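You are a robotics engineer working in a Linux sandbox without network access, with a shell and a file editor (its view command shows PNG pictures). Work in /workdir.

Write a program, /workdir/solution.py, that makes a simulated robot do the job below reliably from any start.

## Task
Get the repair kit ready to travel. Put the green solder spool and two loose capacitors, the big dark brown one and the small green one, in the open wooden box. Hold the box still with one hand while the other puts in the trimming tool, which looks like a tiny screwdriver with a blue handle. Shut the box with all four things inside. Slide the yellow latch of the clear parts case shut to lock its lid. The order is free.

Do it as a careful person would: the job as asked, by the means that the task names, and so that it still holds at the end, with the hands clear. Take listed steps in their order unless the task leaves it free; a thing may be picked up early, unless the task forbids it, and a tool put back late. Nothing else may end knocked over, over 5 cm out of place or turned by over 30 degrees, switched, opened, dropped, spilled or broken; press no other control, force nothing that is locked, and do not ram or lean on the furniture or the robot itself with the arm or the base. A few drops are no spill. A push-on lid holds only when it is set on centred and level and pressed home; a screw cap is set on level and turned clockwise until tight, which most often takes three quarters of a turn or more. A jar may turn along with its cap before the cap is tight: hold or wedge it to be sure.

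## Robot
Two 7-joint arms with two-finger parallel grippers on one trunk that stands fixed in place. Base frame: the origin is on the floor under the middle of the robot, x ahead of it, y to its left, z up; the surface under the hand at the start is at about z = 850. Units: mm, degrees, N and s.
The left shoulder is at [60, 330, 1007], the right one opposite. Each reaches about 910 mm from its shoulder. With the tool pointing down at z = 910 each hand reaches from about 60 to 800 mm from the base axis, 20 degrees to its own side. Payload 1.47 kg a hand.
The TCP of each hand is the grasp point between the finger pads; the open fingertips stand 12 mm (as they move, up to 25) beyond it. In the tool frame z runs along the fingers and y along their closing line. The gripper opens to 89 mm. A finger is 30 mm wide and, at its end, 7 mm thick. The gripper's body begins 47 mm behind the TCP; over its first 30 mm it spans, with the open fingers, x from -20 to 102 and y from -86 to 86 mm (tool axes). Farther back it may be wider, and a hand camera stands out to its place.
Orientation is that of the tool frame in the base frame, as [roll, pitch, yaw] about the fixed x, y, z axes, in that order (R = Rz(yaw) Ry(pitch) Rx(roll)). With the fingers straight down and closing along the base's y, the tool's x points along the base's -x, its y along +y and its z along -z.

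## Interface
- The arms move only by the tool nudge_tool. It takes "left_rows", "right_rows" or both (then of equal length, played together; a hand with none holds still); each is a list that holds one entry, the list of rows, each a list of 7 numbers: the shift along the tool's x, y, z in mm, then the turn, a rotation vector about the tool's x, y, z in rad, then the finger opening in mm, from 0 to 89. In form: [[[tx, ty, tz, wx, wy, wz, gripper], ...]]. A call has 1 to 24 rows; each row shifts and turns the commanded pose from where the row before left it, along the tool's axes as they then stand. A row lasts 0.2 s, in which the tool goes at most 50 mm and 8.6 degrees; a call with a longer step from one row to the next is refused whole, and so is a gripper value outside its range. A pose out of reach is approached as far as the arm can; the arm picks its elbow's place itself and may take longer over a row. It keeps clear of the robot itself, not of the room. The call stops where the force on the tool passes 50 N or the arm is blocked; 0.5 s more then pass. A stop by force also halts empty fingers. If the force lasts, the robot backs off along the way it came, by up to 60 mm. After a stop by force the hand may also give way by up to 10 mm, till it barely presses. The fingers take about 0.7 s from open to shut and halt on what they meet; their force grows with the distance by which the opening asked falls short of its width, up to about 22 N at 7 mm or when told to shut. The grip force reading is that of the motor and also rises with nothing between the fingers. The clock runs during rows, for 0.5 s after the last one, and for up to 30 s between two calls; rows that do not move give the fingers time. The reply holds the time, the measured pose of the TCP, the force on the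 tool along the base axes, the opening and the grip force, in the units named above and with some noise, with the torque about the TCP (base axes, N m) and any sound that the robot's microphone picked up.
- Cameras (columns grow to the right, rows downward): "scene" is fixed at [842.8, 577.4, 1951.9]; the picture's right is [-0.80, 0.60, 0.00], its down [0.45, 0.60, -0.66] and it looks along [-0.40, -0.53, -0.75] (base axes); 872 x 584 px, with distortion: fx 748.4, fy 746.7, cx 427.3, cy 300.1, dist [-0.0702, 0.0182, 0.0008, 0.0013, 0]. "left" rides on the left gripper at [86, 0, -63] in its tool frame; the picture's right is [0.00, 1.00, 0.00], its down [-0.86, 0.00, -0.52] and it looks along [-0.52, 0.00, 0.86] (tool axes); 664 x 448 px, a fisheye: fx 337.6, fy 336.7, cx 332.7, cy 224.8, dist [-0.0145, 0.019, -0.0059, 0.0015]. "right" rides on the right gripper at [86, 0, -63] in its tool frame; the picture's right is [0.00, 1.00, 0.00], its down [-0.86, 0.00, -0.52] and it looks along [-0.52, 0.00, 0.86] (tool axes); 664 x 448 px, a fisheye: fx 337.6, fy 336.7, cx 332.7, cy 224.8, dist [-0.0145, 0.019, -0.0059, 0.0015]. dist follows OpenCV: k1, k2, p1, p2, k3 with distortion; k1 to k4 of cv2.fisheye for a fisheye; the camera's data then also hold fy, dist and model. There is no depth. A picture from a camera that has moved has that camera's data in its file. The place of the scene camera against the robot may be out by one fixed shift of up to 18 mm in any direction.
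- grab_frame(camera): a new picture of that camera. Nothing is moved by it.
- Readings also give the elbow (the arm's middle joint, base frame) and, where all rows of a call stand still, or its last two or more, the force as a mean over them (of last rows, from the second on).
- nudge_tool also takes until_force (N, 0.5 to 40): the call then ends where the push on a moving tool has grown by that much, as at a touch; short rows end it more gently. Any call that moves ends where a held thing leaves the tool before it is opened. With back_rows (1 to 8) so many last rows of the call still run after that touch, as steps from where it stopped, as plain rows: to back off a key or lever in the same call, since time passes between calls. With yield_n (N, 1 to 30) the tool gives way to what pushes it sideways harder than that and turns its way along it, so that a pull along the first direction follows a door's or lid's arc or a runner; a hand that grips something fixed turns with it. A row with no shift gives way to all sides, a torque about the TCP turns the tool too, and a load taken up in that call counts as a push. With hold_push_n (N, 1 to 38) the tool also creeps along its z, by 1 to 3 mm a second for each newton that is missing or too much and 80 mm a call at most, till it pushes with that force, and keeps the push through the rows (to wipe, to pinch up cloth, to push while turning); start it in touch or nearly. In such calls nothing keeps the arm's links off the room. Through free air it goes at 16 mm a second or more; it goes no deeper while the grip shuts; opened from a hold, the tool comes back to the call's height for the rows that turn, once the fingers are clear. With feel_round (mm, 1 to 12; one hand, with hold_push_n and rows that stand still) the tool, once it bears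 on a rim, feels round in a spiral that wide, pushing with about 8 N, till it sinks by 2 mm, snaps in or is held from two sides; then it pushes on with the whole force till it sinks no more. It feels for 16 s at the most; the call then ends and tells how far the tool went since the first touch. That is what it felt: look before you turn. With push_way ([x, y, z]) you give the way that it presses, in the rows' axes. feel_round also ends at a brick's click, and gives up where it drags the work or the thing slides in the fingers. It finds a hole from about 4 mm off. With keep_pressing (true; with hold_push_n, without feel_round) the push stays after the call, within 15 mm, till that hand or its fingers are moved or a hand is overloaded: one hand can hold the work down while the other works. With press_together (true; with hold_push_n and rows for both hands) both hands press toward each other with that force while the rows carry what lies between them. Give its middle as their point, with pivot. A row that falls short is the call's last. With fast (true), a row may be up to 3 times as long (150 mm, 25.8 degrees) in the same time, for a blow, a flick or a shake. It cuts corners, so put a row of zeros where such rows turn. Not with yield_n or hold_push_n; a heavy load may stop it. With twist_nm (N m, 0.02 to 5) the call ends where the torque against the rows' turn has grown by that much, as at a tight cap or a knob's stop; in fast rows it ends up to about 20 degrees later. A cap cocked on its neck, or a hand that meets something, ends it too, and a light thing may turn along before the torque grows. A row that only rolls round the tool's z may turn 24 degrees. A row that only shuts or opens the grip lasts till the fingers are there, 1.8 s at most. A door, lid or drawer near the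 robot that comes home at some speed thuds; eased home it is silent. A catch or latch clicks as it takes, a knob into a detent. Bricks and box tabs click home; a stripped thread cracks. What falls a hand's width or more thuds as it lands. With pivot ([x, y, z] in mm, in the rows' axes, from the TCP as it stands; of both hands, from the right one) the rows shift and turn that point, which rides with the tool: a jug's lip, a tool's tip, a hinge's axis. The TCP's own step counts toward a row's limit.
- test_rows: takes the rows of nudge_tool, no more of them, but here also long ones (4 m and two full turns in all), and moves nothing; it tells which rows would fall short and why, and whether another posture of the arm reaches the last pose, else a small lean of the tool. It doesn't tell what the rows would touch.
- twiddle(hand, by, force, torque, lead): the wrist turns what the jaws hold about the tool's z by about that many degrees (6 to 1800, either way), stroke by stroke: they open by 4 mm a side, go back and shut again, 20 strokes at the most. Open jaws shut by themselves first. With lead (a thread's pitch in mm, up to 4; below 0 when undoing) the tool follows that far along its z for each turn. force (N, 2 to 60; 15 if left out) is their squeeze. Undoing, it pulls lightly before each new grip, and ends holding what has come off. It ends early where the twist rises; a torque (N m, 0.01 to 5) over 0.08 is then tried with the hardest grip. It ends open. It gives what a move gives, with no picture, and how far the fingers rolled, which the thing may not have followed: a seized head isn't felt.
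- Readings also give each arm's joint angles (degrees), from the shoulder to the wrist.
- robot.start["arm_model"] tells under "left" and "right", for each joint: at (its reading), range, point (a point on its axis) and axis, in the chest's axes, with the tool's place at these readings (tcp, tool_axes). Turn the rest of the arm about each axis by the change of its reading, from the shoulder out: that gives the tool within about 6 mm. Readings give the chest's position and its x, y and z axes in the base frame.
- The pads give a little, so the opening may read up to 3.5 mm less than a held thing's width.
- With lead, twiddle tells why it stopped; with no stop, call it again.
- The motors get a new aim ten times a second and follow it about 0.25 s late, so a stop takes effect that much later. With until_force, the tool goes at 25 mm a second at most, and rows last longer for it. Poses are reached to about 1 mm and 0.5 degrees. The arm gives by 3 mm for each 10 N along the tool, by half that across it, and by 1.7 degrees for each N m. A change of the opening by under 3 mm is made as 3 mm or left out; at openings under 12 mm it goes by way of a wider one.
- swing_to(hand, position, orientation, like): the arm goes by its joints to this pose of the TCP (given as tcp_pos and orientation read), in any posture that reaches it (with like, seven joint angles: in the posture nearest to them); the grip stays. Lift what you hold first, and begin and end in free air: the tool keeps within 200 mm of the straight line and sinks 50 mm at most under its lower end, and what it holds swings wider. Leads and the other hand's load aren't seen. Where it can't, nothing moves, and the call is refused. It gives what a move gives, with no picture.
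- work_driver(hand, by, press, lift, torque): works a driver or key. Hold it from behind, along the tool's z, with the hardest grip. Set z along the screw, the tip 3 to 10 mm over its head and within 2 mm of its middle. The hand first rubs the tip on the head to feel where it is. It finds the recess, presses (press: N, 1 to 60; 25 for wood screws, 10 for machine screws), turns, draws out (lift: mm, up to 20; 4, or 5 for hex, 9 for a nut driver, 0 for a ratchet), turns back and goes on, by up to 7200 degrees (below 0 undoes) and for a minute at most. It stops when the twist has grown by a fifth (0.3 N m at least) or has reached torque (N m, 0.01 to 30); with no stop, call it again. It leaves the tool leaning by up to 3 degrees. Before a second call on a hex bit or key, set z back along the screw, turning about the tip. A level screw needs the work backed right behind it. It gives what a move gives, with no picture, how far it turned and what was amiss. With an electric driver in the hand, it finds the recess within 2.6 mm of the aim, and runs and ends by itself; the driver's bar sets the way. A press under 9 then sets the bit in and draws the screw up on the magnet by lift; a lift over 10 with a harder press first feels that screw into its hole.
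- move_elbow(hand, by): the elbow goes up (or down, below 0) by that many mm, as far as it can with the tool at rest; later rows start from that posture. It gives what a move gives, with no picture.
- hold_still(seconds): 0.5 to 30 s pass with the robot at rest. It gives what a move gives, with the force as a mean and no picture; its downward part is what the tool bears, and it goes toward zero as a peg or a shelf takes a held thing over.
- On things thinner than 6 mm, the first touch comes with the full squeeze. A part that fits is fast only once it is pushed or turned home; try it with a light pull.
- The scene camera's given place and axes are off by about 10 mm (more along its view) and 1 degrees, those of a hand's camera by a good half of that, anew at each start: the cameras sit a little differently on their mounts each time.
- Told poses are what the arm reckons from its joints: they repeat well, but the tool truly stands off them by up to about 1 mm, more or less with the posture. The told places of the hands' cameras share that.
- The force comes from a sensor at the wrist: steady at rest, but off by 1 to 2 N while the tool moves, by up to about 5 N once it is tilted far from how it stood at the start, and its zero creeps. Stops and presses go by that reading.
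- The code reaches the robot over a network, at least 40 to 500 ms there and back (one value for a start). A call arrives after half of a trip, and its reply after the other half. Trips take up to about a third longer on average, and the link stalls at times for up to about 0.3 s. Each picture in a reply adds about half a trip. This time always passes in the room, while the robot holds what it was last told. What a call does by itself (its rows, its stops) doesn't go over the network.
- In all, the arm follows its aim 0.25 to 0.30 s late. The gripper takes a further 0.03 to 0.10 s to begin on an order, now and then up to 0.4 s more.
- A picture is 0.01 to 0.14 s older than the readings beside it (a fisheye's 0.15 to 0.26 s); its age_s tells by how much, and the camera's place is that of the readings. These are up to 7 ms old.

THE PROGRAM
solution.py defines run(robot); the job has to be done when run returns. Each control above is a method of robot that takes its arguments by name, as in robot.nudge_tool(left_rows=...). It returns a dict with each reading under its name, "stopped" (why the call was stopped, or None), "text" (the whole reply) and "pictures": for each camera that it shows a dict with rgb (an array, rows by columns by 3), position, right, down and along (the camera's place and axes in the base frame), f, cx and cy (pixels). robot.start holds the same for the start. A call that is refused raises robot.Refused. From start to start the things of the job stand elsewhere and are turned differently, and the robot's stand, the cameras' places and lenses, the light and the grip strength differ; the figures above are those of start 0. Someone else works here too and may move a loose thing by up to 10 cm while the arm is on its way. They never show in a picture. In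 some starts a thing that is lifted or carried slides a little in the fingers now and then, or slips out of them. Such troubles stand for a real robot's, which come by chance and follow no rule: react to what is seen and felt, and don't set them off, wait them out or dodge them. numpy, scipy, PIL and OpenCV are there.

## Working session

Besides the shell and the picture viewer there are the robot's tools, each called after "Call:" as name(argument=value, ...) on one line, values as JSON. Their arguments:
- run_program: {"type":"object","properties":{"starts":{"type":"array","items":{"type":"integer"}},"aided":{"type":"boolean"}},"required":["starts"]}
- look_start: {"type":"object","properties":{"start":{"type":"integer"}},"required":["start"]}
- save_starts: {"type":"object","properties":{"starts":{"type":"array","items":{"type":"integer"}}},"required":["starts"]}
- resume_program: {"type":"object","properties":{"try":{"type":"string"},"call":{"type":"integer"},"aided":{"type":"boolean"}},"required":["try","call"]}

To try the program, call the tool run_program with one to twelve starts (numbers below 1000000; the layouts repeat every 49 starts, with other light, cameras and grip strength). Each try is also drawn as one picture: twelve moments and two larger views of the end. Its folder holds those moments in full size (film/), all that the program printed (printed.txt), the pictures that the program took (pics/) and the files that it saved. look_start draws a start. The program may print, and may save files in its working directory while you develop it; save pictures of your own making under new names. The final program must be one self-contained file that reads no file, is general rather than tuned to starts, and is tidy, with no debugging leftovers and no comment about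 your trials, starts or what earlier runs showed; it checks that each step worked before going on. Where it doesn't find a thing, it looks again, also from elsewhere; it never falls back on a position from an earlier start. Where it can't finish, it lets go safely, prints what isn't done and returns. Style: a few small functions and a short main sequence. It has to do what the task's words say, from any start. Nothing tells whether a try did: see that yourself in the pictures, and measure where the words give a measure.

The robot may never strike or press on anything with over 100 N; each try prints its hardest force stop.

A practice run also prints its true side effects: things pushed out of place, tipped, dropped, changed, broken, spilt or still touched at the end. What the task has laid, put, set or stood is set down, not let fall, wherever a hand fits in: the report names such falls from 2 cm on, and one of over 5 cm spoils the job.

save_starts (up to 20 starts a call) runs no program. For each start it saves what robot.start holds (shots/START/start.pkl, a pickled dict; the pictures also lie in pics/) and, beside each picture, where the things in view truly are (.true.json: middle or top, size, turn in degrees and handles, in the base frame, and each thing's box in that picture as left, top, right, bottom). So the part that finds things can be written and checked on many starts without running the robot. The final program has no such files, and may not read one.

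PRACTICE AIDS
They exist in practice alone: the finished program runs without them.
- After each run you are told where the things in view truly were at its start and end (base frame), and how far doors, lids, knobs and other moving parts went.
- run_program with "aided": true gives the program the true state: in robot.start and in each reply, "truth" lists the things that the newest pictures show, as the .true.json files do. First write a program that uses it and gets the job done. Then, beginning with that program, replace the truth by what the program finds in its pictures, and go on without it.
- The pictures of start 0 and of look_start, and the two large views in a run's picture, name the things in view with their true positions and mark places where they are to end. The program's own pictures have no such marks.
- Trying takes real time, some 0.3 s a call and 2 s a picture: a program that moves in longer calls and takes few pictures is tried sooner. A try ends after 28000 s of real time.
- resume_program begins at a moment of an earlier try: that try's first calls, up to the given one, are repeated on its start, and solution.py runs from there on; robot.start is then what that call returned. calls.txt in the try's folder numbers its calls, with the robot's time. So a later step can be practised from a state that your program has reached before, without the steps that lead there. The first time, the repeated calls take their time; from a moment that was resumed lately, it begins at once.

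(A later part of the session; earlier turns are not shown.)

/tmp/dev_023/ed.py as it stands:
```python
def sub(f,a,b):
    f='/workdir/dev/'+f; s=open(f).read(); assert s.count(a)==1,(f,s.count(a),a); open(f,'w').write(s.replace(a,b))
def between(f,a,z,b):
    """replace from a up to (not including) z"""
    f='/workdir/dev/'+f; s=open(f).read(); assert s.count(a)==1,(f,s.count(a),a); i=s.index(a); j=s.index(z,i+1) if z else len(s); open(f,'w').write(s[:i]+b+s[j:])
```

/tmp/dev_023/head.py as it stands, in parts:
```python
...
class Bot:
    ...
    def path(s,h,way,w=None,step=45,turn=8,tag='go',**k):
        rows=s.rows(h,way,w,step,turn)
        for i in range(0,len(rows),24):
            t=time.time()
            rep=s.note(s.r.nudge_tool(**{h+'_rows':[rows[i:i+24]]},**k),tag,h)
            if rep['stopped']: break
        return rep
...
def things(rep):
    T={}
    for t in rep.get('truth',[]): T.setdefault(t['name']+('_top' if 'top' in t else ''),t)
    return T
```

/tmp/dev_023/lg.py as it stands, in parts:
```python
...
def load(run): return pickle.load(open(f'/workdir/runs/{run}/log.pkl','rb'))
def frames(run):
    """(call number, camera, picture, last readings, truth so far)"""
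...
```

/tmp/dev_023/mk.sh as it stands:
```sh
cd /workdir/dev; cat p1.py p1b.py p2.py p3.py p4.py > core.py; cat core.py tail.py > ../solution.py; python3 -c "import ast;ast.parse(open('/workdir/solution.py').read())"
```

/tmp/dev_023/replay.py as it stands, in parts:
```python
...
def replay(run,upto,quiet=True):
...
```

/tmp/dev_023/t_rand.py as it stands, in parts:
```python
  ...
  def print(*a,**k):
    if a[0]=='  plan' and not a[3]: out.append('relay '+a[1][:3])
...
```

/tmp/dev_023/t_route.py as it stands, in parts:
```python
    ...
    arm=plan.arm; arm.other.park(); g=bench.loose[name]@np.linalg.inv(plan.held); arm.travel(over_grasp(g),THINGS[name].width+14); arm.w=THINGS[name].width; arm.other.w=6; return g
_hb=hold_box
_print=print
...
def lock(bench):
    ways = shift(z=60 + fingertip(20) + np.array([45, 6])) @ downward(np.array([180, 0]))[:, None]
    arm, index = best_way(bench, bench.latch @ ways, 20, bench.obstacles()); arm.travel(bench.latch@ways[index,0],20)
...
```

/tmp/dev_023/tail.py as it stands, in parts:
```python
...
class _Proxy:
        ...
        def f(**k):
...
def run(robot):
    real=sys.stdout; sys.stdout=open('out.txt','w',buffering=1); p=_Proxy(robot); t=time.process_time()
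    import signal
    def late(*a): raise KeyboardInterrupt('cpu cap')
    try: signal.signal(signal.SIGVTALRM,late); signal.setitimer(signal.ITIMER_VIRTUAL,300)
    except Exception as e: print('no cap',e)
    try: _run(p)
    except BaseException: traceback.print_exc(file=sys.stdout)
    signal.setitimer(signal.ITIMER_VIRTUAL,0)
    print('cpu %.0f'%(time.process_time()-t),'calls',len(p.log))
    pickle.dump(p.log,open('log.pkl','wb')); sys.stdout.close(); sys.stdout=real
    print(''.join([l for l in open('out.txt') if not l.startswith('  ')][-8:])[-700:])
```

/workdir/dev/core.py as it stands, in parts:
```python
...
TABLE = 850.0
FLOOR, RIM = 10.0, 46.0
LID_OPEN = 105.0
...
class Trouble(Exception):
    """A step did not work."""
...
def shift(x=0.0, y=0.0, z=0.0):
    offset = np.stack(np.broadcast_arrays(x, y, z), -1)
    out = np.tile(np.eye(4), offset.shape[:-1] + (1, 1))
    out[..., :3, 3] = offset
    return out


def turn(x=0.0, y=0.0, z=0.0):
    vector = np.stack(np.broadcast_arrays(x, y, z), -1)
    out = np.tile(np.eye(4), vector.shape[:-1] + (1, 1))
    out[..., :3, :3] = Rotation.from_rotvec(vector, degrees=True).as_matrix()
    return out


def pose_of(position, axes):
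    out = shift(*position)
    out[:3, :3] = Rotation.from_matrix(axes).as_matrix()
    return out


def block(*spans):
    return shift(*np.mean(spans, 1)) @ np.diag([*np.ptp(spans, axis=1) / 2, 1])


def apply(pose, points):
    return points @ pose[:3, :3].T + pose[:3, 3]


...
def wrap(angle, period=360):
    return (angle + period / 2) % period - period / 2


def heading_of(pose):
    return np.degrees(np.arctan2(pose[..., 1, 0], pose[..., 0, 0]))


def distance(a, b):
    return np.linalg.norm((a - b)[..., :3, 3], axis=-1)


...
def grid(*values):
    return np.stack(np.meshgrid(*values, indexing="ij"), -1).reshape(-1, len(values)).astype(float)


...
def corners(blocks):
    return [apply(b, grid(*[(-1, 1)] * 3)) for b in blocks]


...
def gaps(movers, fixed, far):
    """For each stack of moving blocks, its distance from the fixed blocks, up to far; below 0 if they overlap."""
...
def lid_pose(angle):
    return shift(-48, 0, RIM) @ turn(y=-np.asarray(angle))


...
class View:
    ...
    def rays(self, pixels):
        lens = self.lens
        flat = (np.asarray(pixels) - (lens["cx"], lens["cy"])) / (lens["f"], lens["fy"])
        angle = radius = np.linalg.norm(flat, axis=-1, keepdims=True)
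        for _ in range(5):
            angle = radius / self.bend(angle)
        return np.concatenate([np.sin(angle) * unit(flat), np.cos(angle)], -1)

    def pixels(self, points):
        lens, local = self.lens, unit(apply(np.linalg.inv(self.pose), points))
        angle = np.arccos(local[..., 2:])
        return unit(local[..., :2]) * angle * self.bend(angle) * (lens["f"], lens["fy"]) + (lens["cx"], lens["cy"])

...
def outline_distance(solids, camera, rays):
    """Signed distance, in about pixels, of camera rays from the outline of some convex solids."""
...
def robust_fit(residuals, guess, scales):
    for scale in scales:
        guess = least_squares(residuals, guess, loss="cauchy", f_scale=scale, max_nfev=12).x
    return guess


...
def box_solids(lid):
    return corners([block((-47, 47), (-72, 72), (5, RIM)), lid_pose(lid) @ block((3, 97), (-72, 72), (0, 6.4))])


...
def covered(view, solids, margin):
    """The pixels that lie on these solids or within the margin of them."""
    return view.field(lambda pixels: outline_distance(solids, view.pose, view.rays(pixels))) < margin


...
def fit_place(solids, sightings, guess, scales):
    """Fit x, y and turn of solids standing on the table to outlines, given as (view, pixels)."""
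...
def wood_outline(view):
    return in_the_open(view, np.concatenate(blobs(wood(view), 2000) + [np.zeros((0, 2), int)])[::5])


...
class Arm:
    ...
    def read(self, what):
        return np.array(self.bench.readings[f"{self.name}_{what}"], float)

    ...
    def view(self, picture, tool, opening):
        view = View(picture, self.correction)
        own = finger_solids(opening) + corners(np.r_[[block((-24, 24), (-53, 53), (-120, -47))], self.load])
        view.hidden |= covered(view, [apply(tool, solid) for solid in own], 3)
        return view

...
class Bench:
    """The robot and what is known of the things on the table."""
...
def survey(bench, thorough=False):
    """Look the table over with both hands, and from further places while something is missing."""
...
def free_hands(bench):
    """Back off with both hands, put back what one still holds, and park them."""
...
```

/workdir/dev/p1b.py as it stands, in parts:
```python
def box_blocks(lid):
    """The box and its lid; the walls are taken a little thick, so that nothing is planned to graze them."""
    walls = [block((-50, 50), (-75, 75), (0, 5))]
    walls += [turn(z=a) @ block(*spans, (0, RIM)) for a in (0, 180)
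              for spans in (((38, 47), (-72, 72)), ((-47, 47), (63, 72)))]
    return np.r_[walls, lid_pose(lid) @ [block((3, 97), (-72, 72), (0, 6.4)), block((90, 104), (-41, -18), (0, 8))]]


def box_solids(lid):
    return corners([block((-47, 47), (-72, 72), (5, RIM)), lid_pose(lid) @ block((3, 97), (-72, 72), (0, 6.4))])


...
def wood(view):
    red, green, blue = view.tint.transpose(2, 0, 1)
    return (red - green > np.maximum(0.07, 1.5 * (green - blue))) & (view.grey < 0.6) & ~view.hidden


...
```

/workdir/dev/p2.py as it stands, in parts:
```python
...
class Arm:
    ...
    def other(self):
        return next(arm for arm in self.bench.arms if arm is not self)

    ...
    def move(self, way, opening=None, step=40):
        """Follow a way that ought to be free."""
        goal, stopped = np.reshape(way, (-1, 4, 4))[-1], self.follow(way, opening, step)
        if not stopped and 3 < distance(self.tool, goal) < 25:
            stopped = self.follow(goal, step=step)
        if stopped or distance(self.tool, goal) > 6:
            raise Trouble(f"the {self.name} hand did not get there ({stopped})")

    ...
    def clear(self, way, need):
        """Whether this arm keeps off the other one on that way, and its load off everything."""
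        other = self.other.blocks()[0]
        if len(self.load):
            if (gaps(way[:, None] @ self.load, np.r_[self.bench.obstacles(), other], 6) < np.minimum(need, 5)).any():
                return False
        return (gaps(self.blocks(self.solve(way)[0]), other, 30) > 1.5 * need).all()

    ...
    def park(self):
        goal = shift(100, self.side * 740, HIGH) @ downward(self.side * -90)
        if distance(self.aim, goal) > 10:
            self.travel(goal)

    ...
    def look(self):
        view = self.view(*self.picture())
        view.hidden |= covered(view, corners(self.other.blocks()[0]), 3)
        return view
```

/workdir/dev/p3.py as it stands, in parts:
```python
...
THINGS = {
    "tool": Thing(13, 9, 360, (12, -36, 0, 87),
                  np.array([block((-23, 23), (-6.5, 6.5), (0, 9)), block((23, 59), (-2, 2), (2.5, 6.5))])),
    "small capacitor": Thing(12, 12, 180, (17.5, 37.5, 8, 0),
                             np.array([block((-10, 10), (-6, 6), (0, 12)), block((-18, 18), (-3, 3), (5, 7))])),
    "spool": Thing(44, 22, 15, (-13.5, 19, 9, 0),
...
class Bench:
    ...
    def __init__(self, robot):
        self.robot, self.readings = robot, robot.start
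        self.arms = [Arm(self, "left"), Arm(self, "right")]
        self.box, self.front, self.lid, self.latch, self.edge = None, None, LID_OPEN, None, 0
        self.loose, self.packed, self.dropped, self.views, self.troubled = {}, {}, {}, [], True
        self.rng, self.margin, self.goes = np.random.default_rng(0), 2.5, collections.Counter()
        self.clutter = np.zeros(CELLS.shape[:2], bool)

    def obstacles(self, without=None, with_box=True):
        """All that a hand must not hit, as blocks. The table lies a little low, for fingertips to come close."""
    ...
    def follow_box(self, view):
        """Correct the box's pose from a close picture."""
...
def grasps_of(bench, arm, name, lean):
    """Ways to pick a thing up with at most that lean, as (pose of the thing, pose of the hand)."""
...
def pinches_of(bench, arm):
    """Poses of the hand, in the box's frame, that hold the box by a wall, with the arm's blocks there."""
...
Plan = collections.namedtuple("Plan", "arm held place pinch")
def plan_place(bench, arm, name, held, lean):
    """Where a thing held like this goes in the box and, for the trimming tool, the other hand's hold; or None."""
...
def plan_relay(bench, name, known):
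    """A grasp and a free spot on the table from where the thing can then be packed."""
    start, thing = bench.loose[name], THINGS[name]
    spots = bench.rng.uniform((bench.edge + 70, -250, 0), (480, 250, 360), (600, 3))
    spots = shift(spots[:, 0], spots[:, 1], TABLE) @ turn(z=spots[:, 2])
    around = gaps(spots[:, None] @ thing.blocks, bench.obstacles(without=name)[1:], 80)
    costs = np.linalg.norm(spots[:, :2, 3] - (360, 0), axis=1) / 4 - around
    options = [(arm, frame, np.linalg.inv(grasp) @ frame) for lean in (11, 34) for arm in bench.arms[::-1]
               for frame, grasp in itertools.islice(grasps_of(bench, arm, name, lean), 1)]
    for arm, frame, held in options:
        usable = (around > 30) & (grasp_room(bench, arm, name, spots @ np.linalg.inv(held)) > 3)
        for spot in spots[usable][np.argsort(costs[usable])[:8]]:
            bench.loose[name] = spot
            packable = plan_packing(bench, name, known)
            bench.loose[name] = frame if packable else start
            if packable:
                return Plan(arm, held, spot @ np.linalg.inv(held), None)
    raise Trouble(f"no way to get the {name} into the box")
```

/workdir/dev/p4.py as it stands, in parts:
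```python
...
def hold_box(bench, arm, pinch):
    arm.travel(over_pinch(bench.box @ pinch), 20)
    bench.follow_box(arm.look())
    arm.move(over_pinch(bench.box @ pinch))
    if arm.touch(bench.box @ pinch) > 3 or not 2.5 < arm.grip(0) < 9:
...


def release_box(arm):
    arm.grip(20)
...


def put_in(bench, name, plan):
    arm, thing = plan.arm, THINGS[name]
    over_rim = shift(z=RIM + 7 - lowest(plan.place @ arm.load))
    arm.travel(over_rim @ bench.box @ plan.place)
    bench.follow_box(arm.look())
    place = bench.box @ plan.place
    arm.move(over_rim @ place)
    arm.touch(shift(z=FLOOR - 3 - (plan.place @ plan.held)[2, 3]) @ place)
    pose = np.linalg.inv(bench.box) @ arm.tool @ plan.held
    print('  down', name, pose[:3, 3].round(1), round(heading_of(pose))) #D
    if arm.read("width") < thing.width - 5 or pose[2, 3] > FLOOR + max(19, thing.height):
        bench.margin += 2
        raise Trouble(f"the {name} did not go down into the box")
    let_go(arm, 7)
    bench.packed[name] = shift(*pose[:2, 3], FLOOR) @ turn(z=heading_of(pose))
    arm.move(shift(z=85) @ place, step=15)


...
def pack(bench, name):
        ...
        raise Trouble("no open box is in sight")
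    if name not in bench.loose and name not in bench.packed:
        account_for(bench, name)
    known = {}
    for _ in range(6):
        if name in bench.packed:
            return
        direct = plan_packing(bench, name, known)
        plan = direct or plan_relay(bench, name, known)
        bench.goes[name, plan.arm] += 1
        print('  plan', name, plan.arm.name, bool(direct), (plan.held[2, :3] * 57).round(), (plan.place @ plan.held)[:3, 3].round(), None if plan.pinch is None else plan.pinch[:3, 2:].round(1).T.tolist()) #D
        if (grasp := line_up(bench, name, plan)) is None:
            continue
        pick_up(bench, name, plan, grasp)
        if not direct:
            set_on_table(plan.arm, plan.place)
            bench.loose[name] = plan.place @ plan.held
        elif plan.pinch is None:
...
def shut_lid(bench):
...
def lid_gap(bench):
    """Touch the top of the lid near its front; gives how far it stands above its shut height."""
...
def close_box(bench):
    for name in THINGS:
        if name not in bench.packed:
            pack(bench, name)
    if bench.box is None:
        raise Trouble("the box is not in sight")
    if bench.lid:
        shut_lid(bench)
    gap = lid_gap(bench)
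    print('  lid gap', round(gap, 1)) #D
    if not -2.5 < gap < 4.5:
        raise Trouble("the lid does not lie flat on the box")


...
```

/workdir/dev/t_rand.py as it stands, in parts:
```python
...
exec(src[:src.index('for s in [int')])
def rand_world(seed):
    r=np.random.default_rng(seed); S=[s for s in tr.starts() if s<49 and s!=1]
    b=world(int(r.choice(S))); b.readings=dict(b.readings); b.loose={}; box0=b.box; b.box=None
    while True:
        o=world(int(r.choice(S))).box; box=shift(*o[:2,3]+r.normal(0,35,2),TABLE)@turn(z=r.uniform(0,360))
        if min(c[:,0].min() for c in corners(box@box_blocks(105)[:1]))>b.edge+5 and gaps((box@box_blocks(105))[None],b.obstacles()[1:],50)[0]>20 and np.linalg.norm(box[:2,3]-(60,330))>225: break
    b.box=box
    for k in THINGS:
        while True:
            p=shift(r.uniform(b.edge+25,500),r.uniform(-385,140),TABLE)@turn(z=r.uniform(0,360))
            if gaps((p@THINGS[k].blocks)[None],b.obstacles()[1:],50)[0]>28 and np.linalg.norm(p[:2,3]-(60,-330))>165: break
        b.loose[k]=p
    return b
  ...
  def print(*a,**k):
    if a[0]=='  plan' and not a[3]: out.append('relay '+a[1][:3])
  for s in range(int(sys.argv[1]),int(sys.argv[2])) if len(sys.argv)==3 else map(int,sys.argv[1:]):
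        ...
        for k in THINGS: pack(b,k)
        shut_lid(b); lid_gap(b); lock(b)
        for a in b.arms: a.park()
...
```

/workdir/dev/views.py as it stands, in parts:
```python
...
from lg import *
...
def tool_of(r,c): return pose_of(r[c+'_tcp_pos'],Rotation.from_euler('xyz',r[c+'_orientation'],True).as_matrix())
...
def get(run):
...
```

View /tmp/a.png

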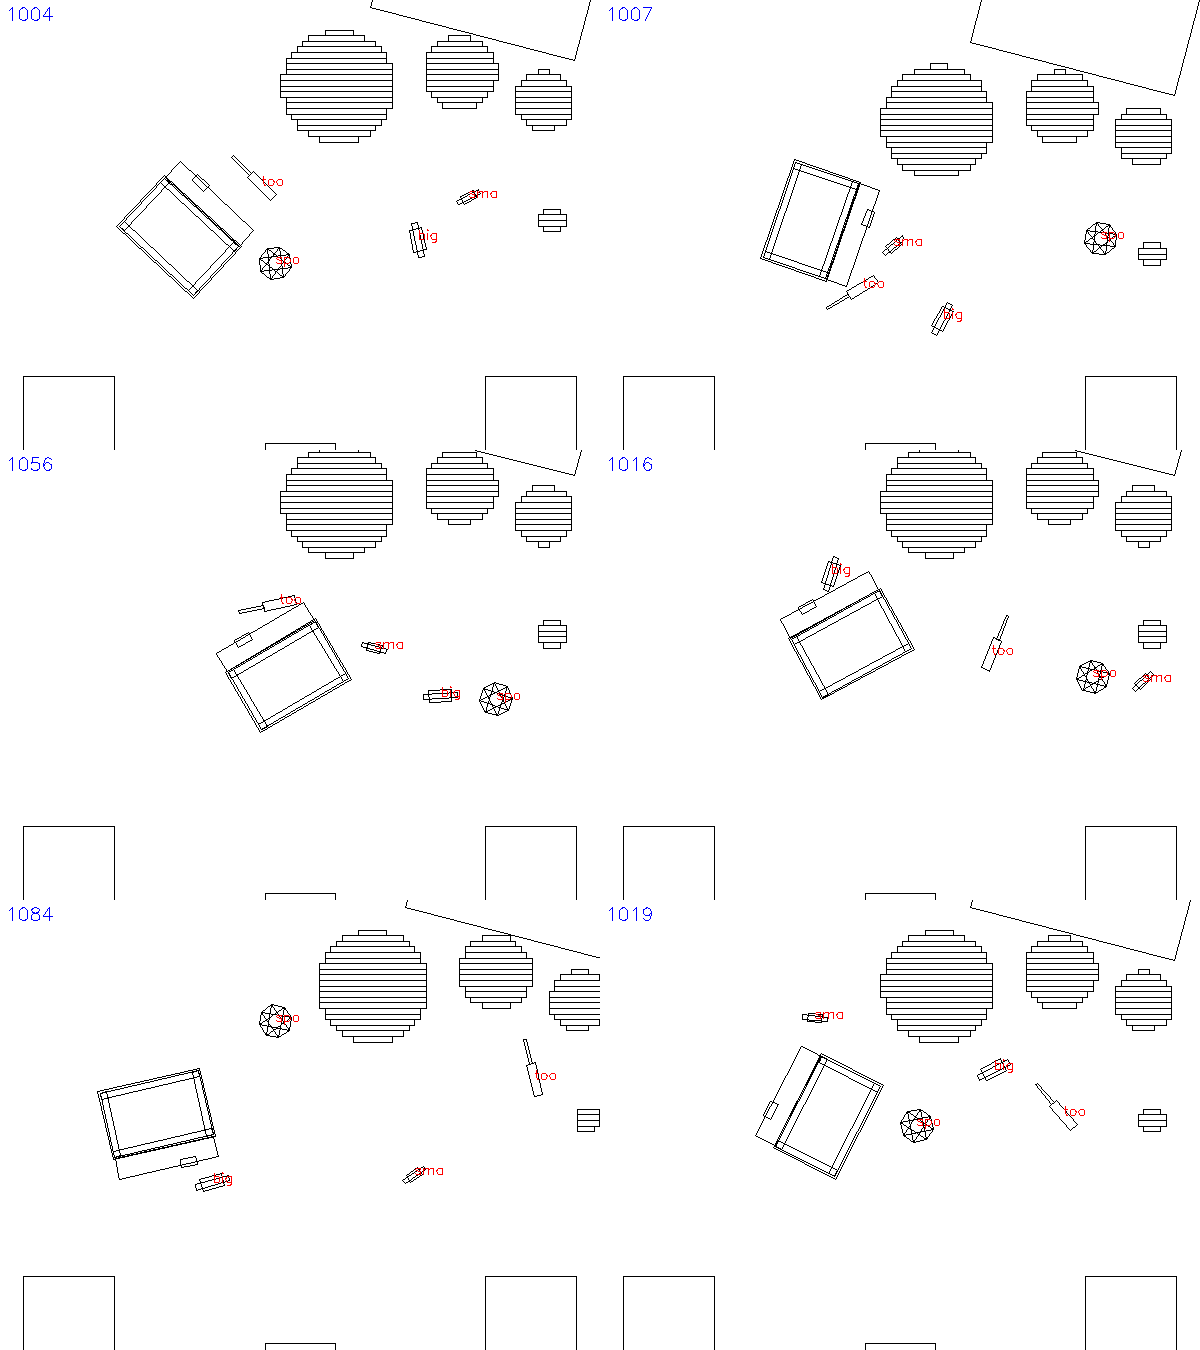

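```bash
cd /workdir/dev; python3 - <<'E'
from ed import *
sub('p3.py','''    """A grasp and a free spot on the table from where the thing can then be packed."""
''','''    """A grasp and a free spot on the table from where the thing can then be packed, or None."""
''')
sub('p3.py','''                return Plan(arm, held, spot @ np.linalg.inv(held), None)
    raise Trouble(f"no way to get the {name} into the box")
''','''                return Plan(arm, held, spot @ np.linalg.inv(held), None)
    return None


def slides_of(bench):
    """Free ways for the box that end near its own place; first those that end far from the loose things."""
    reach, bearing, spin = grid((20, 38), np.radians(np.arange(0, 360, 45)), (0, -24, 24)).T
    home = bench.box if bench.box_home is None else bench.box_home
    goals = shift(reach * np.cos(bearing), reach * np.sin(bearing)) @ home @ turn(z=spin)
    ways, blocks = np.linspace(bench.box, goals, 13, axis=1)[:, 1:], box_blocks(bench.lid)
    room = np.array([gaps(way[:, None] @ blocks, bench.obstacles(with_box=False)[1:], 9) for way in ways])
    near_side = goals[:, 0, 3] - abs(goals[:, 0, :2]) @ (50, 75)
    usable = (room[:, -1] > 8) & (room.min(1) > 1) & (near_side > bench.edge)
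    loose = np.concatenate([pose @ THINGS[name].blocks for name, pose in bench.loose.items()])
    return ways[usable][np.argsort(-gaps(goals[:, None] @ blocks, loose, 80)[usable])]


def packable_with(bench, name, box):
    """Whether, with the box in that pose, a hand could pick the thing up and a hand could put it in."""
    bench = copy.copy(bench)
    bench.box = box
    holds = [np.linalg.inv(grasp) @ frame for arm in bench.arms
             for frame, grasp in itertools.islice(grasps_of(bench, arm, name, 34), 2)]
    return any(plan_place(bench, arm, name, held, 22) for held in holds for arm in bench.arms)


def plan_slide(bench, name):
    """A hand, its pinch and a way for the box that make room for packing the thing."""
    pinches = [(arm, pinch) for arm in bench.arms for pinch in pinches_of(bench, arm)[0]]
    pinches.sort(key=lambda pair: pair[1][2, 2])
    for way in slides_of(bench):
        if packable_with(bench, name, way[-1]):
            boxes = np.r_[[bench.box], way, [shift(z=60) @ way[-1]]]
            for arm, pinch in pinches:
                if arm.room((boxes @ pinch)[None], 20, bench.obstacles(with_box=False))[0] > 2.5:
                    return arm, pinch, np.array([pose_of(box[:3, 3], box[:3, :3]) for box in way])
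    raise Trouble(f"no way to get the {name} into the box")
''')
sub('p3.py','''        self.box, self.front, self.lid, self.latch, self.edge = None, None, LID_OPEN, None, 0
''','''        self.box, self.box_home, self.front, self.lid, self.latch, self.edge = None, None, None, LID_OPEN, None, 0
''')
sub('p4.py','''def put_in(bench, name, plan):
''','''def slide_box(bench, name):
    """Draw the box a little aside by its wall, to make room for packing the thing."""
    arm, pinch, way = plan_slide(bench, name)
    print('  slide', arm.name, (np.linalg.inv(bench.box) @ way[-1])[:2, 3].round(), round(wrap(heading_of(way[-1]) - heading_of(bench.box))), pinch[:3, 2:].round(1).T.tolist()) #D
    arm.other.park()
    hold_box(bench, arm, pinch)
    if bench.box_home is None:
        bench.box_home = bench.box
    arm.move(way @ pinch, step=5)
    bench.box = way[-1]
    release_box(arm)
    bench.follow_box(arm.look())


def put_in(bench, name, plan):
''')
sub('p4.py','''        plan = direct or plan_relay(bench, name, known)
''','''        if not (plan := direct or plan_relay(bench, name, known)):
            slide_box(bench, name)
            known.clear()
            continue
''')
E
sh mk.sh; pkill -f t_rand; sed -i "s/    if a\[0\]=='  plan' and not a\[3\]: out.append('relay '+a\[1\]\[:3\])/&\n    if a[0]=='  slide': out.append('slide %s %s %s'%(a[1][0],a[2],a[3]))/" t_rand.py
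(OMP_NUM_THREADS=1 python3 t_rand.py 1004 1007 1016 1019 1056 1084 1085 > /tmp/r1.txt 2>&1 &); OMP_NUM_THREADS=1 timeout 560 python3 t_rand.py 1073 1048 1032 1009 > /tmp/r2.txt 2>&1; cat /tmp/r1.txt /tmp/r2.txt
```

```text
1004 [325.0, 173.0, 137] 51s slide l [ -1. -38.] 0
1007 [348.0, 128.0, 71] 7s slide l [ 34. -17.] -24
1016 [386.0, 70.0, -151] 6s slide l [36. 11.] 0
1019 [353.0, 103.0, -117] 54s slide l [-12. -36.] 24 TROUBLE the fingers did not get hold of the box's wall sma ['pack', 'slide_box']
1056 [340.0, 17.0, -150] 1s TROUBLE no way to get the tool into the box too ['pack', 'slide_box']
1084 [357.0, 205.0, 13] 3s slide l [17. 11.] 24 TROUBLE the fingers did not get hold of the box's wall big ['pack', 'slide_box']
1085 [344.0, 154.0, -176] 4s slide l [29. 25.] 0
1073 [307.0, 359.0, 107] 140s TROUBLE no way to get the tool into the box too ['pack', 'slide_box']
1048 [382.0, 273.0, 79] 191s slide l [37.  8.] -24
```

```bash
cd /workdir/dev; cat /tmp/r2.txt; sed -i 's/^_hb=hold_box/_hb=hold_box\ndef hold_box(b,arm,p): arm.w=6; _hb(b,arm,p)/' t_route.py; cat > /tmp/hook.py <<'E'

def run(robot):
    bench = Bench(robot); free_hands(bench); survey(bench)
    arm = bench.arms[0]; arm.other.park()
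    s = np.linspace(0, 1, 25)[1:]
    way = shift(10 * s, 100 * s) @ bench.box @ turn(z=-55 * s)
    for pinch in sorted(pinches_of(bench, arm)[0], key=lambda p: p[2, 2]):
        if arm.room((way @ pinch)[None], 20, bench.obstacles(with_box=False))[0] > 2.5: break
    hold_box(bench, arm, pinch); arm.move(way @ pinch, step=5); bench.box = way[-1]; release_box(arm)
    bench.follow_box(arm.look()); arm.park()
E
cat core.py /tmp/hook.py tail.py > ../solution.py
```

```text
1073 [307.0, 359.0, 107] 140s TROUBLE no way to get the tool into the box too ['pack', 'slide_box']
1048 [382.0, 273.0, 79] 191s slide l [37.  8.] -24
```

Call:
run_program(starts=[3])

```text
start 3: the program ran to its end; ended at 78 s after 37 calls; force stops 0; side effects: wood box was pushed out of place; picture: runs/026_start3/film.png
truly, at the start (base frame, mm): solder spool middle [377.0, 29.0, 861.0], turned -87.0 degrees; wooden box top [343.0, 208.0, 860.0], turned 8.0 degrees; 4700 microfarad radial capacitor middle [435.0, -274.0, 859.0], turned -26.0 degrees; wooden box middle [343.0, 208.0, 873.0], turned 8.0 degrees; 470 microfarad 50 volt radial capacitor middle [502.0, -254.0, 856.0], turned 45.0 degrees; trimming tool middle [486.0, -198.0, 854.0], turned 24.0 degrees; wooden box lid middle [280.0, 199.0, 942.0], turned to 105.0 degrees (shut 0.0, open 105.0); case latch middle [674.0, -249.0, 907.0], slid to 0.0 (shut 12.0, open 0.0); empty label core middle [400.0, -360.0, 863.0], turned -90.0 degrees; 680 microfarad radial capacitor middle [551.0, -340.0, 856.0], turned -95.0 degrees; 680 microfarad radial capacitor middle [547.0, -361.0, 856.0], turned 121.0 degrees; 680 microfarad radial capacitor middle [561.0, -347.0, 858.0], turned 98.0 degrees; 680 microfarad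 radial capacitor middle [567.0, -332.0, 856.0], turned -82.0 degrees; 1000 microfarad axial capacitor middle [528.0, -15.0, 862.0], turned 22.0 degrees; 680 microfarad radial capacitor middle [572.0, -377.0, 859.0], turned 94.0 degrees; 680 microfarad radial capacitor middle [576.0, -351.0, 856.0], turned 97.0 degrees
truly, at the end (base frame, mm): solder spool middle [377.0, 29.0, 861.0], turned -87.0 degrees; wooden box top [351.0, 307.0, 860.0], turned -47.0 degrees; 4700 microfarad radial capacitor middle [435.0, -274.0, 859.0], turned -26.0 degrees; wooden box middle [351.0, 307.0, 873.0], turned -47.0 degrees; 470 microfarad 50 volt radial capacitor middle [502.0, -254.0, 856.0], turned 45.0 degrees; trimming tool middle [486.0, -198.0, 854.0], turned 24.0 degrees; wooden box lid middle [307.0, 353.0, 942.0], turned to 105.0 degrees (shut 0.0, open 105.0); case latch middle [674.0, -249.0, 907.0], slid to 0.0 (shut 12.0, open 0.0)
truly, parts that move: wooden box lid turns from 0 (shut) to 105 (open) degrees: 105 at the start, 105 to 105 on the way, 105 at the end; case latch slides from 12 (shut) to 0 (open) mm: 0 at the start, 0 to 0 on the way, 0 at the end; tester switch slides from 0 (shut) to 14 (open) mm: 0 at the start, 0 to 0 on the way, 0 at the end
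cpu 9 calls 38
```

```bash
cd /workdir/dev; python3 - <<'E'
from ed import *
between('p3.py','def slides_of(bench):','def packable_with','''def way_of_box(start, goal):
    share = np.linspace(0, 1, 21)[1:]
    spin = wrap(heading_of(goal) - heading_of(start))
    return shift(*np.outer((goal - start)[:3, 3], share)) @ start @ turn(z=spin * share)


def slides_of(bench):
    """Free ways for the box; first the short ones that end clear of the loose things and handy for both arms."""
    reach, bearing, spin = grid((35, 70, 110), np.radians(np.arange(0, 360, 45)), (0, -25, 25, -55, 55)).T
    goals = shift(reach * np.cos(bearing), reach * np.sin(bearing)) @ bench.box @ turn(z=spin)
    blocks, obstacles = box_blocks(bench.lid), bench.obstacles(with_box=False)[1:]
    loose = np.concatenate([pose @ THINGS[name].blocks for name, pose in bench.loose.items()])
    awkward = np.linalg.norm(goals[:, :2, 3] - (380, 100), axis=1) / 3 + 40 * np.maximum(0, goals[:, 1, 0])
    costs = (reach + abs(spin)) / 5 + awkward - gaps(goals[:, None] @ blocks, loose, 80)
    for goal in goals[np.argsort(costs)]:
        way = way_of_box(bench.box, goal)
        room = gaps(way[:, None] @ blocks, obstacles, 9)
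        if room[-1] > 8 and room.min() > 1 and goal[0, 3] - abs(goal[0, :2]) @ (50, 75) > bench.edge:
            yield way


''')
between('p3.py','def plan_slide(bench, name):',None,'''def plan_slide(bench, ways):
    """The first of these ways of the box along which a hand can draw it; gives (arm, pinch, way)."""
    pinches = [(arm, pinch) for arm in bench.arms for pinch in pinches_of(bench, arm)[0]]
    pinches.sort(key=lambda pair: pair[1][2, 2])
    for way in ways:
        boxes = np.r_[[bench.box], way[1::2], [shift(z=60) @ way[-1]]]
        for arm, pinch in pinches:
            if arm.room((boxes @ pinch)[None], 20, bench.obstacles(with_box=False))[0] > 2.5:
                return arm, pinch, way
    raise Trouble("no way to make room by moving the box")
''')
between('p4.py','def slide_box(bench, name):','    print(','''def slide_box(bench, ways):
    """Draw the box over the table by its wall, along one of these ways."""
    arm, pinch, way = plan_slide(bench, ways)
''')
sub('p4.py','''    arm.move(way @ pinch, step=5)
''','''    arm.move(way @ pinch)
''')
sub('p4.py','''            slide_box(bench, name)
''','''            slide_box(bench, (way for way in slides_of(bench) if packable_with(bench, name, way[-1])))
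''')
sub('p4.py','''    if bench.lid:
        shut_lid(bench)
''','''    if bench.lid:
        if bench.box_home is not None and distance(bench.box, bench.box_home) > 20:
            slide_box(bench, [way_of_box(bench.box, bench.box_home)])
        shut_lid(bench)
''')
sub('t_rand.py',"shut_lid(b); lid_gap(b); lock(b)","lid_gap=lambda b,f=_lg:f(b)*0; close_box(b); lock(b)")
sub('t_rand.py',"def rand_world","_lg=lid_gap\ndef rand_world")
E
sh mk.sh; (OMP_NUM_THREADS=1 python3 t_rand.py 1004 1007 1016 1019 1056 1084 1085 1073 > /tmp/r1.txt 2>&1 &); OMP_NUM_THREADS=1 timeout 560 python3 -m cProfile -o /tmp/prof t_rand.py 1048; python3 -c "
import pstats; pstats.Stats('/tmp/prof').sort_stats('cumtime').print_stats(22)" | cut -c1-130 | tail -26; cat /tmp/r1.txt
```

```text
1048 [382.0, 273.0, 79] 91s slide l [-7. 34.] -55 slide l [ 32. -14.] 55

   ncalls  tottime  percall  cumtime  percall filename:lineno(function)
    514/1    0.036    0.000   91.973   91.973 {built-in method builtins.exec}
        1    0.000    0.000   91.973   91.973 t_rand.py:1(<module>)
        4    0.000    0.000   88.960   22.240 <string>:1122(pack)
       37    0.017    0.000   84.678    2.289 <string>:919(plan_packing)
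       65    0.014    0.000   76.748    1.181 <string>:909(plan_place)
     2405    0.435    0.000   58.861    0.024 <string>:895(pinch_beside)
     4700   10.489    0.002   44.913    0.010 <string>:100(gaps)
     2190    3.922    0.002   35.275    0.016 <string>:489(solve)
    27643    6.083    0.000   25.048    0.001 <string>:480(forward)
      631    0.230    0.000   19.348    0.031 <string>:518(room)
   373605   17.927    0.000   17.927    0.000 {method 'reduce' of 'numpy.ufunc' objects}
     4468    0.020    0.000   16.968    0.004 <string>:806(ranked)
    29005    3.953    0.000   15.084    0.001 <string>:58(unit)
     2473    0.004    0.000   11.614    0.005 <string>:875(<genexpr>)
      306    0.033    0.000   11.571    0.038 <string>:871(room)
   472613    2.124    0.000   11.009    0.000 <string>:30(shift)
        1    0.001    0.001   10.386   10.386 <string>:937(plan_relay)
   246905    3.921    0.000    9.726    0.000 <string>:37(turn)
    15321    0.033    0.000    6.553    0.000 {method 'sum' of 'numpy.ndarray' objects}


1004 [325.0, 173.0, 137] 6s slide l [ 24. -26.] 25 slide l [-11.  33.] -25
1007 [348.0, 128.0, 71] 6s slide l [ 11. -33.] -25 slide l [-24.  25.] 25
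1016 [386.0, 70.0, -151] 8s slide l [ 31. -17.] 0 slide l [-31.  17.] 0
1019 [353.0, 103.0, -117] 60s slide l [-11. -33.] 25 slide l [24. 26.] -25
1056 [340.0, 17.0, -150] 4s slide l [-36. -60.] -25 slide l [ 7. 70.] 25
1084 [357.0, 205.0, 13] 6s slide l [ 37. -59.] 0 slide l [-37.  59.] 0
```

```bash
cd /workdir/dev; python3 - <<'E'
from ed import *
sub('p4.py','''        if bench.box_home is not None and distance(bench.box, bench.box_home) > 20:
            slide_box(bench, [way_of_box(bench.box, bench.box_home)])
''','''        if bench.box_home is not None:
            slide_box(bench, [way_of_box(bench.box, bench.box_home)])
            bench.box_home = None
''')
sub('tail.py','signal.ITIMER_VIRTUAL,300','signal.ITIMER_VIRTUAL,900')
E
sh mk.sh; cat > _a.py <<'E'
from replay import *
from core import *
keep={}
f0=core.Bench.follow_box
def fb(s,v):
    keep['v']=v; keep['box']=s.box
    return f0(s,v)
core.Bench.follow_box=fb
b=replay('025_start53',35); v=keep['v']; box=keep['box']
px=wood_outline(v); print(len(px), box[:2,3], heading_of(box))
pose,mis,sw=fit_place(box_solids(105),[(v,px)],(*box[:2,3],heading_of(box)),(4,1)); print(pose[:2,3],heading_of(pose),(mis<2).mean(),sw)
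im=(np.clip(v.rgb*200,0,255)[...,::-1]).astype(np.uint8).copy(); im[v.hidden,0]=120
for c in corners(box@box_blocks(105)[5:6])+[apply(box,box_solids(105)[0])]: cv2.polylines(im,[cv2.convexHull(v.pixels(c).astype(np.int32))],True,(255,255,0),1)
for p,m in zip(px,mis): cv2.circle(im,tuple(p.tolist()),1,(0,255,0) if m<2 else (0,0,255),-1)
cv2.imwrite('/tmp/a.png',cv2.resize(im,None,fx=1.5,fy=1.5))
E
python3 _a.py; cat /tmp/r1.txt | tail -2
```

```text
284 [224.02703767  82.96987587] 40.28788059328572
[224.65313196  82.46283963] 40.255778446337324 0.5 -0.7953667917406331
1085 [344.0, 154.0, -176] 4s slide l [26. 23.] 0 slide l [-26. -23.] 0
1073 [307.0, 359.0, 107] 32s slide l [-62. -32.] 55 slide l [ 62. -32.] -55
```

View /tmp/a.png

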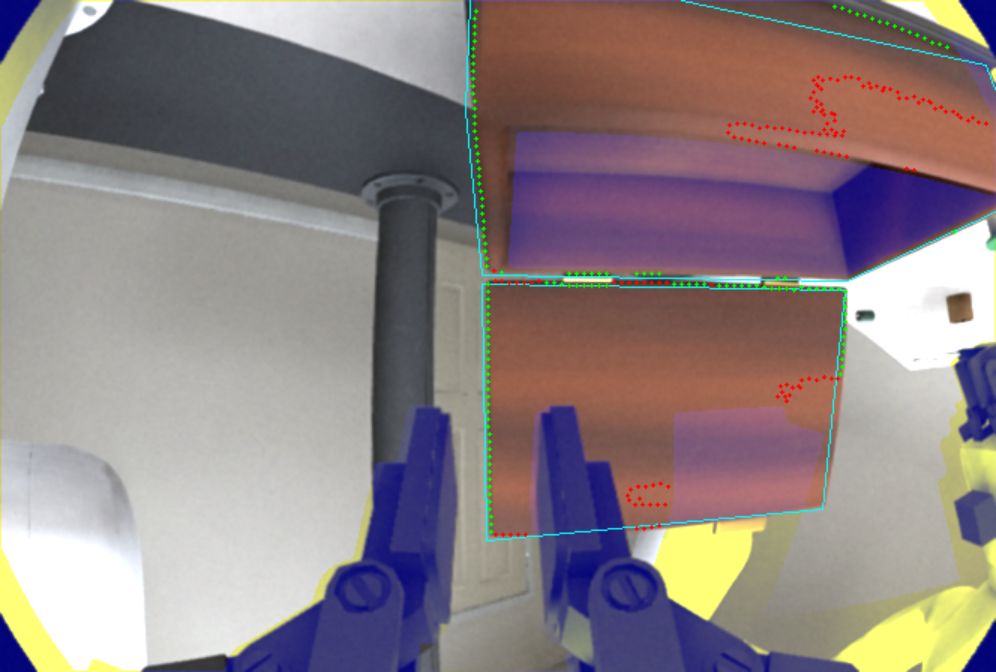

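```bash
cd /workdir/dev; cat > t_wood.py <<'E'
from views import *
import core
runs=sorted(os.path.basename(d) for d in glob.glob('/workdir/runs/02[345]_*') if not d.endswith(('_start1','_start36','_start37','_start28')))
def mk(lim):
    def wood(view):
        red, green, blue = view.tint.transpose(2, 0, 1)
        return (red - green > np.maximum(0.07, 1.5 * (green - blue))) & (view.grey < lim) & ~view.hidden
    return wood
R=[]
for run in runs:
    core.wood=mk(.6)
    b,V,C=get(run); L=load(run)
    out=open(f'/workdir/runs/{run}/out.txt').read().split('\n')
    who={int(l.split()[1]):l.split()[2] for l in out if 'grab_frame' in l}
    vs=[(v.i,v) for v in V[:6]]
    for i,c,p,r,T in frames(run):
        if i and any(w in who[i] for w in('put_in','hold','shut_lid')):
            a=b.arms[c=='right']; b.readings=r
            v=a.view(p,tool_of(r,c),r[c+'_width']); v.hidden|=covered(v,corners(a.other.blocks()[0]),3)
            if 'put_in' in who[i]: v.hidden|=covered(v,corners([tool_of(r,c)@block((-25,25),(-r[c+'_width']/2,r[c+'_width']/2),(0,45))]),3)
            v.hidden |= covered(v, corners([b.box @ block((-39, 39), (-64, 64), (RIM - 1, RIM))]), 0); vs.append((i,v))
    for i,v in vs:
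        row=[]
        for lim in (.6,.9,9):
            core.wood=mk(lim); px=wood_outline(v)
            if len(px)<30: row.append(np.nan); continue
            pose,mis,sw=fit_place(box_solids(105),[(v,px)],(*b.box[:2,3],heading_of(b.box)),(4,1)); row.append((mis<2).mean())
        R.append(row)
        if np.nanmin(row+[1])<.75 or np.ptp(row)>.05: print(run,i,who[i],np.round(row,2))
print(len(R),np.nanmean(R,0))
E
python3 t_wood.py 2>&1 | tail -30
```

```text
023_start31 38 hold_box>look [0.68 0.68 0.68]
024_start38 39 hold_box>look [0.73 0.73 0.73]
025_start53 35 hold_box>look [0.5  0.83 0.83]
025_start53 84 hold_box>look [0.47 0.84 0.84]
025_start84 40 hold_box>look [0.74 0.74 0.74]
168 [0.91394924 0.91866335 0.91866335]
```

```bash
cd /workdir/dev; python3 - <<'E'
from ed import *
sub('p1b.py',' & (view.grey < 0.6) & ~view.hidden',' & ~view.hidden')
E
sh mk.sh; cat > _a.py <<'E'
from views import *
ims=[]
for run,n in (('023_start31',38),('024_start38',39)):
    b,V,C=get(run)
    i,c,p,r,T=[f for f in frames(run) if f[0]==n][0]
    a=b.arms[c=='right']; b.readings=r; box=b.box
    v=a.view(p,tool_of(r,c),r[c+'_width']); v.hidden|=covered(v,corners(a.other.blocks()[0]),3)
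    v.hidden |= covered(v, corners([b.box @ block((-39, 39), (-64, 64), (RIM - 1, RIM))]), 0)
    px=wood_outline(v)
    pose,mis,sw=fit_place(box_solids(105),[(v,px)],(*box[:2,3],heading_of(box)),(4,1))
    im=(np.clip(v.rgb*200,0,255)[...,::-1]).astype(np.uint8).copy(); im[v.hidden,0]=120
    for p,m in zip(px,mis): cv2.circle(im,tuple(p.tolist()),1,(0,255,0) if m<2 else (0,0,255),-1)
    ims.append(im)
cv2.imwrite('/tmp/a.png',np.hstack(ims))
E
python3 _a.py
```

```text
(no output)
```

View /tmp/a.png

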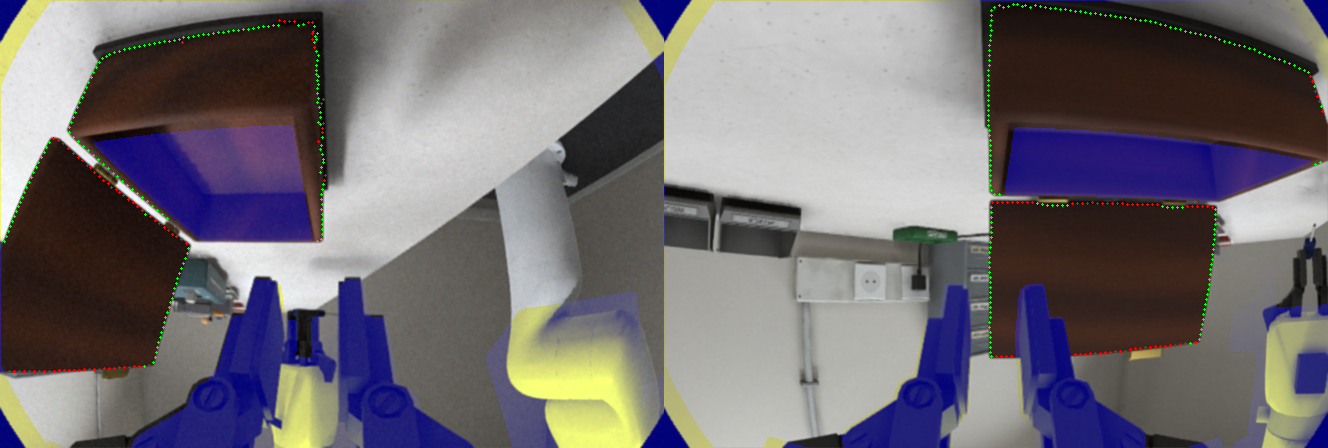

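```bash
cd /workdir/dev; cat > t_lidfit.py <<'E'
from views import *
import core
runs=sorted(os.path.basename(d) for d in glob.glob('/workdir/runs/02[345]_*') if not d.endswith(('_start1','_start36','_start37','_start28')))
D=[]
for run in runs:
    b,V,C=get(run); L=load(run)
    out=open(f'/workdir/runs/{run}/out.txt').read().split('\n')
    who={int(l.split()[1]):l.split()[2] for l in out if 'grab_frame' in l}
    for i,c,p,r,T in frames(run):
        if i and any(w in who[i] for w in('put_in','hold','shut_lid')):
            a=b.arms[c=='right']; b.readings=r
            v=a.view(p,tool_of(r,c),r[c+'_width']); v.hidden|=covered(v,corners(a.other.blocks()[0]),3)
            if 'put_in' in who[i]: v.hidden|=covered(v,corners([tool_of(r,c)@block((-25,25),(-r[c+'_width']/2,r[c+'_width']/2),(0,45))]),3)
            v.hidden |= covered(v, corners([b.box @ block((-39, 39), (-64, 64), (RIM - 1, RIM))]), 0)
            px=wood_outline(v)
            if len(px)>30: D.append((v.pose,v.rays(px),b.box))
pickle.dump(D,open('/tmp/lid.pkl','wb'))
E
python3 t_lidfit.py; cat > _a.py <<'E'
from core import *
import pickle
D=pickle.load(open('/tmp/lid.pkl','rb'))
def solids(g): return corners([block((-g[5],g[5]),(-g[6],g[6]),(g[7],RIM)), lid_pose(g[4])@block((g[0],g[1]),(-g[8],g[8]),(g[2],g[3]))])
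def mis(g,x,d): return outline_distance([apply(shift(x[0],x[1],TABLE)@turn(z=x[2]),s) for s in solids(g)],d[0],d[1])-x[3]
g0=np.array([3,97,0,6.4,105,47,72,5,72.]); g=g0.copy(); X=[np.r_[d[2][:2,3],heading_of(d[2]),0] for d in D]
for it in range(5):
    X=[robust_fit(lambda x:np.r_[mis(g,x,d),2*x[3]],x,(4,1) if it==0 else (1,)) for x,d in zip(X,D)]
    sh=np.array([(abs(mis(g,x,d))<2).mean() for x,d in zip(X,D)]); print(g.round(1),sh.mean().round(3),np.sort(sh)[:5].round(2),flush=True)
    g=robust_fit(lambda g:np.concatenate([mis(g,x,d) for x,d in zip(X,D)]+[g-g0]),g,(1.5,))
E
python3 _a.py
```

```text
[  3.   97.    0.    6.4 105.   47.   72.    5.   72. ] 0.888 [0.68 0.73 0.74 0.77 0.79]
[  2.2  96.    0.2   6.5 104.9  46.9  71.9   4.8  72.1] 0.922 [0.81 0.82 0.84 0.84 0.85]
[  2.1  95.9   0.2   6.4 105.   46.8  71.9   4.6  72.1] 0.924 [0.82 0.82 0.84 0.85 0.85]
[  2.1  95.9   0.2   6.4 105.   46.8  71.9   4.6  72.2] 0.924 [0.81 0.82 0.84 0.85 0.85]
[  2.1  95.9   0.2   6.3 105.   46.7  71.9   4.5  72.2] 0.924 [0.82 0.83 0.84 0.85 0.85]
```

```bash
cd /workdir/dev; python3 - <<'E'
from ed import *
sub('p1b.py','''    return corners([block((-47, 47), (-72, 72), (5, RIM)), lid_pose(lid) @ block((3, 97), (-72, 72), (0, 6.4))])''','''    return corners([block((-47, 47), (-72, 72), (4.6, RIM)), lid_pose(lid) @ block((2, 96), (-72, 72), (0, 6.4))])''')
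E
sh mk.sh; (OMP_NUM_THREADS=1 timeout 6000 python3 t_rand.py 2000 2150 > /tmp/rand2.txt 2>&1 &) ; cat > /tmp/hook.py <<'E'

_pp, _pr, _so = plan_packing, plan_relay, slides_of
def _blocked(bench, name): return bench.box_home is None and name == ("tool", "spool", "big capacitor")[int(bench.latch[1, 3] // 50) % 3]
def plan_packing(bench, name, known): return None if _blocked(bench, name) else _pp(bench, name, known)
def plan_relay(bench, name, known): return None if _blocked(bench, name) else _pr(bench, name, known)
def slides_of(bench): return (w for w in _so(bench) if distance(w[-1], bench.box) > 60 and abs(wrap(heading_of(w[-1]) - heading_of(bench.box))) > 20)
E
cat core.py /tmp/hook.py tail.py > ../solution.py
```

```text
(no output)
```

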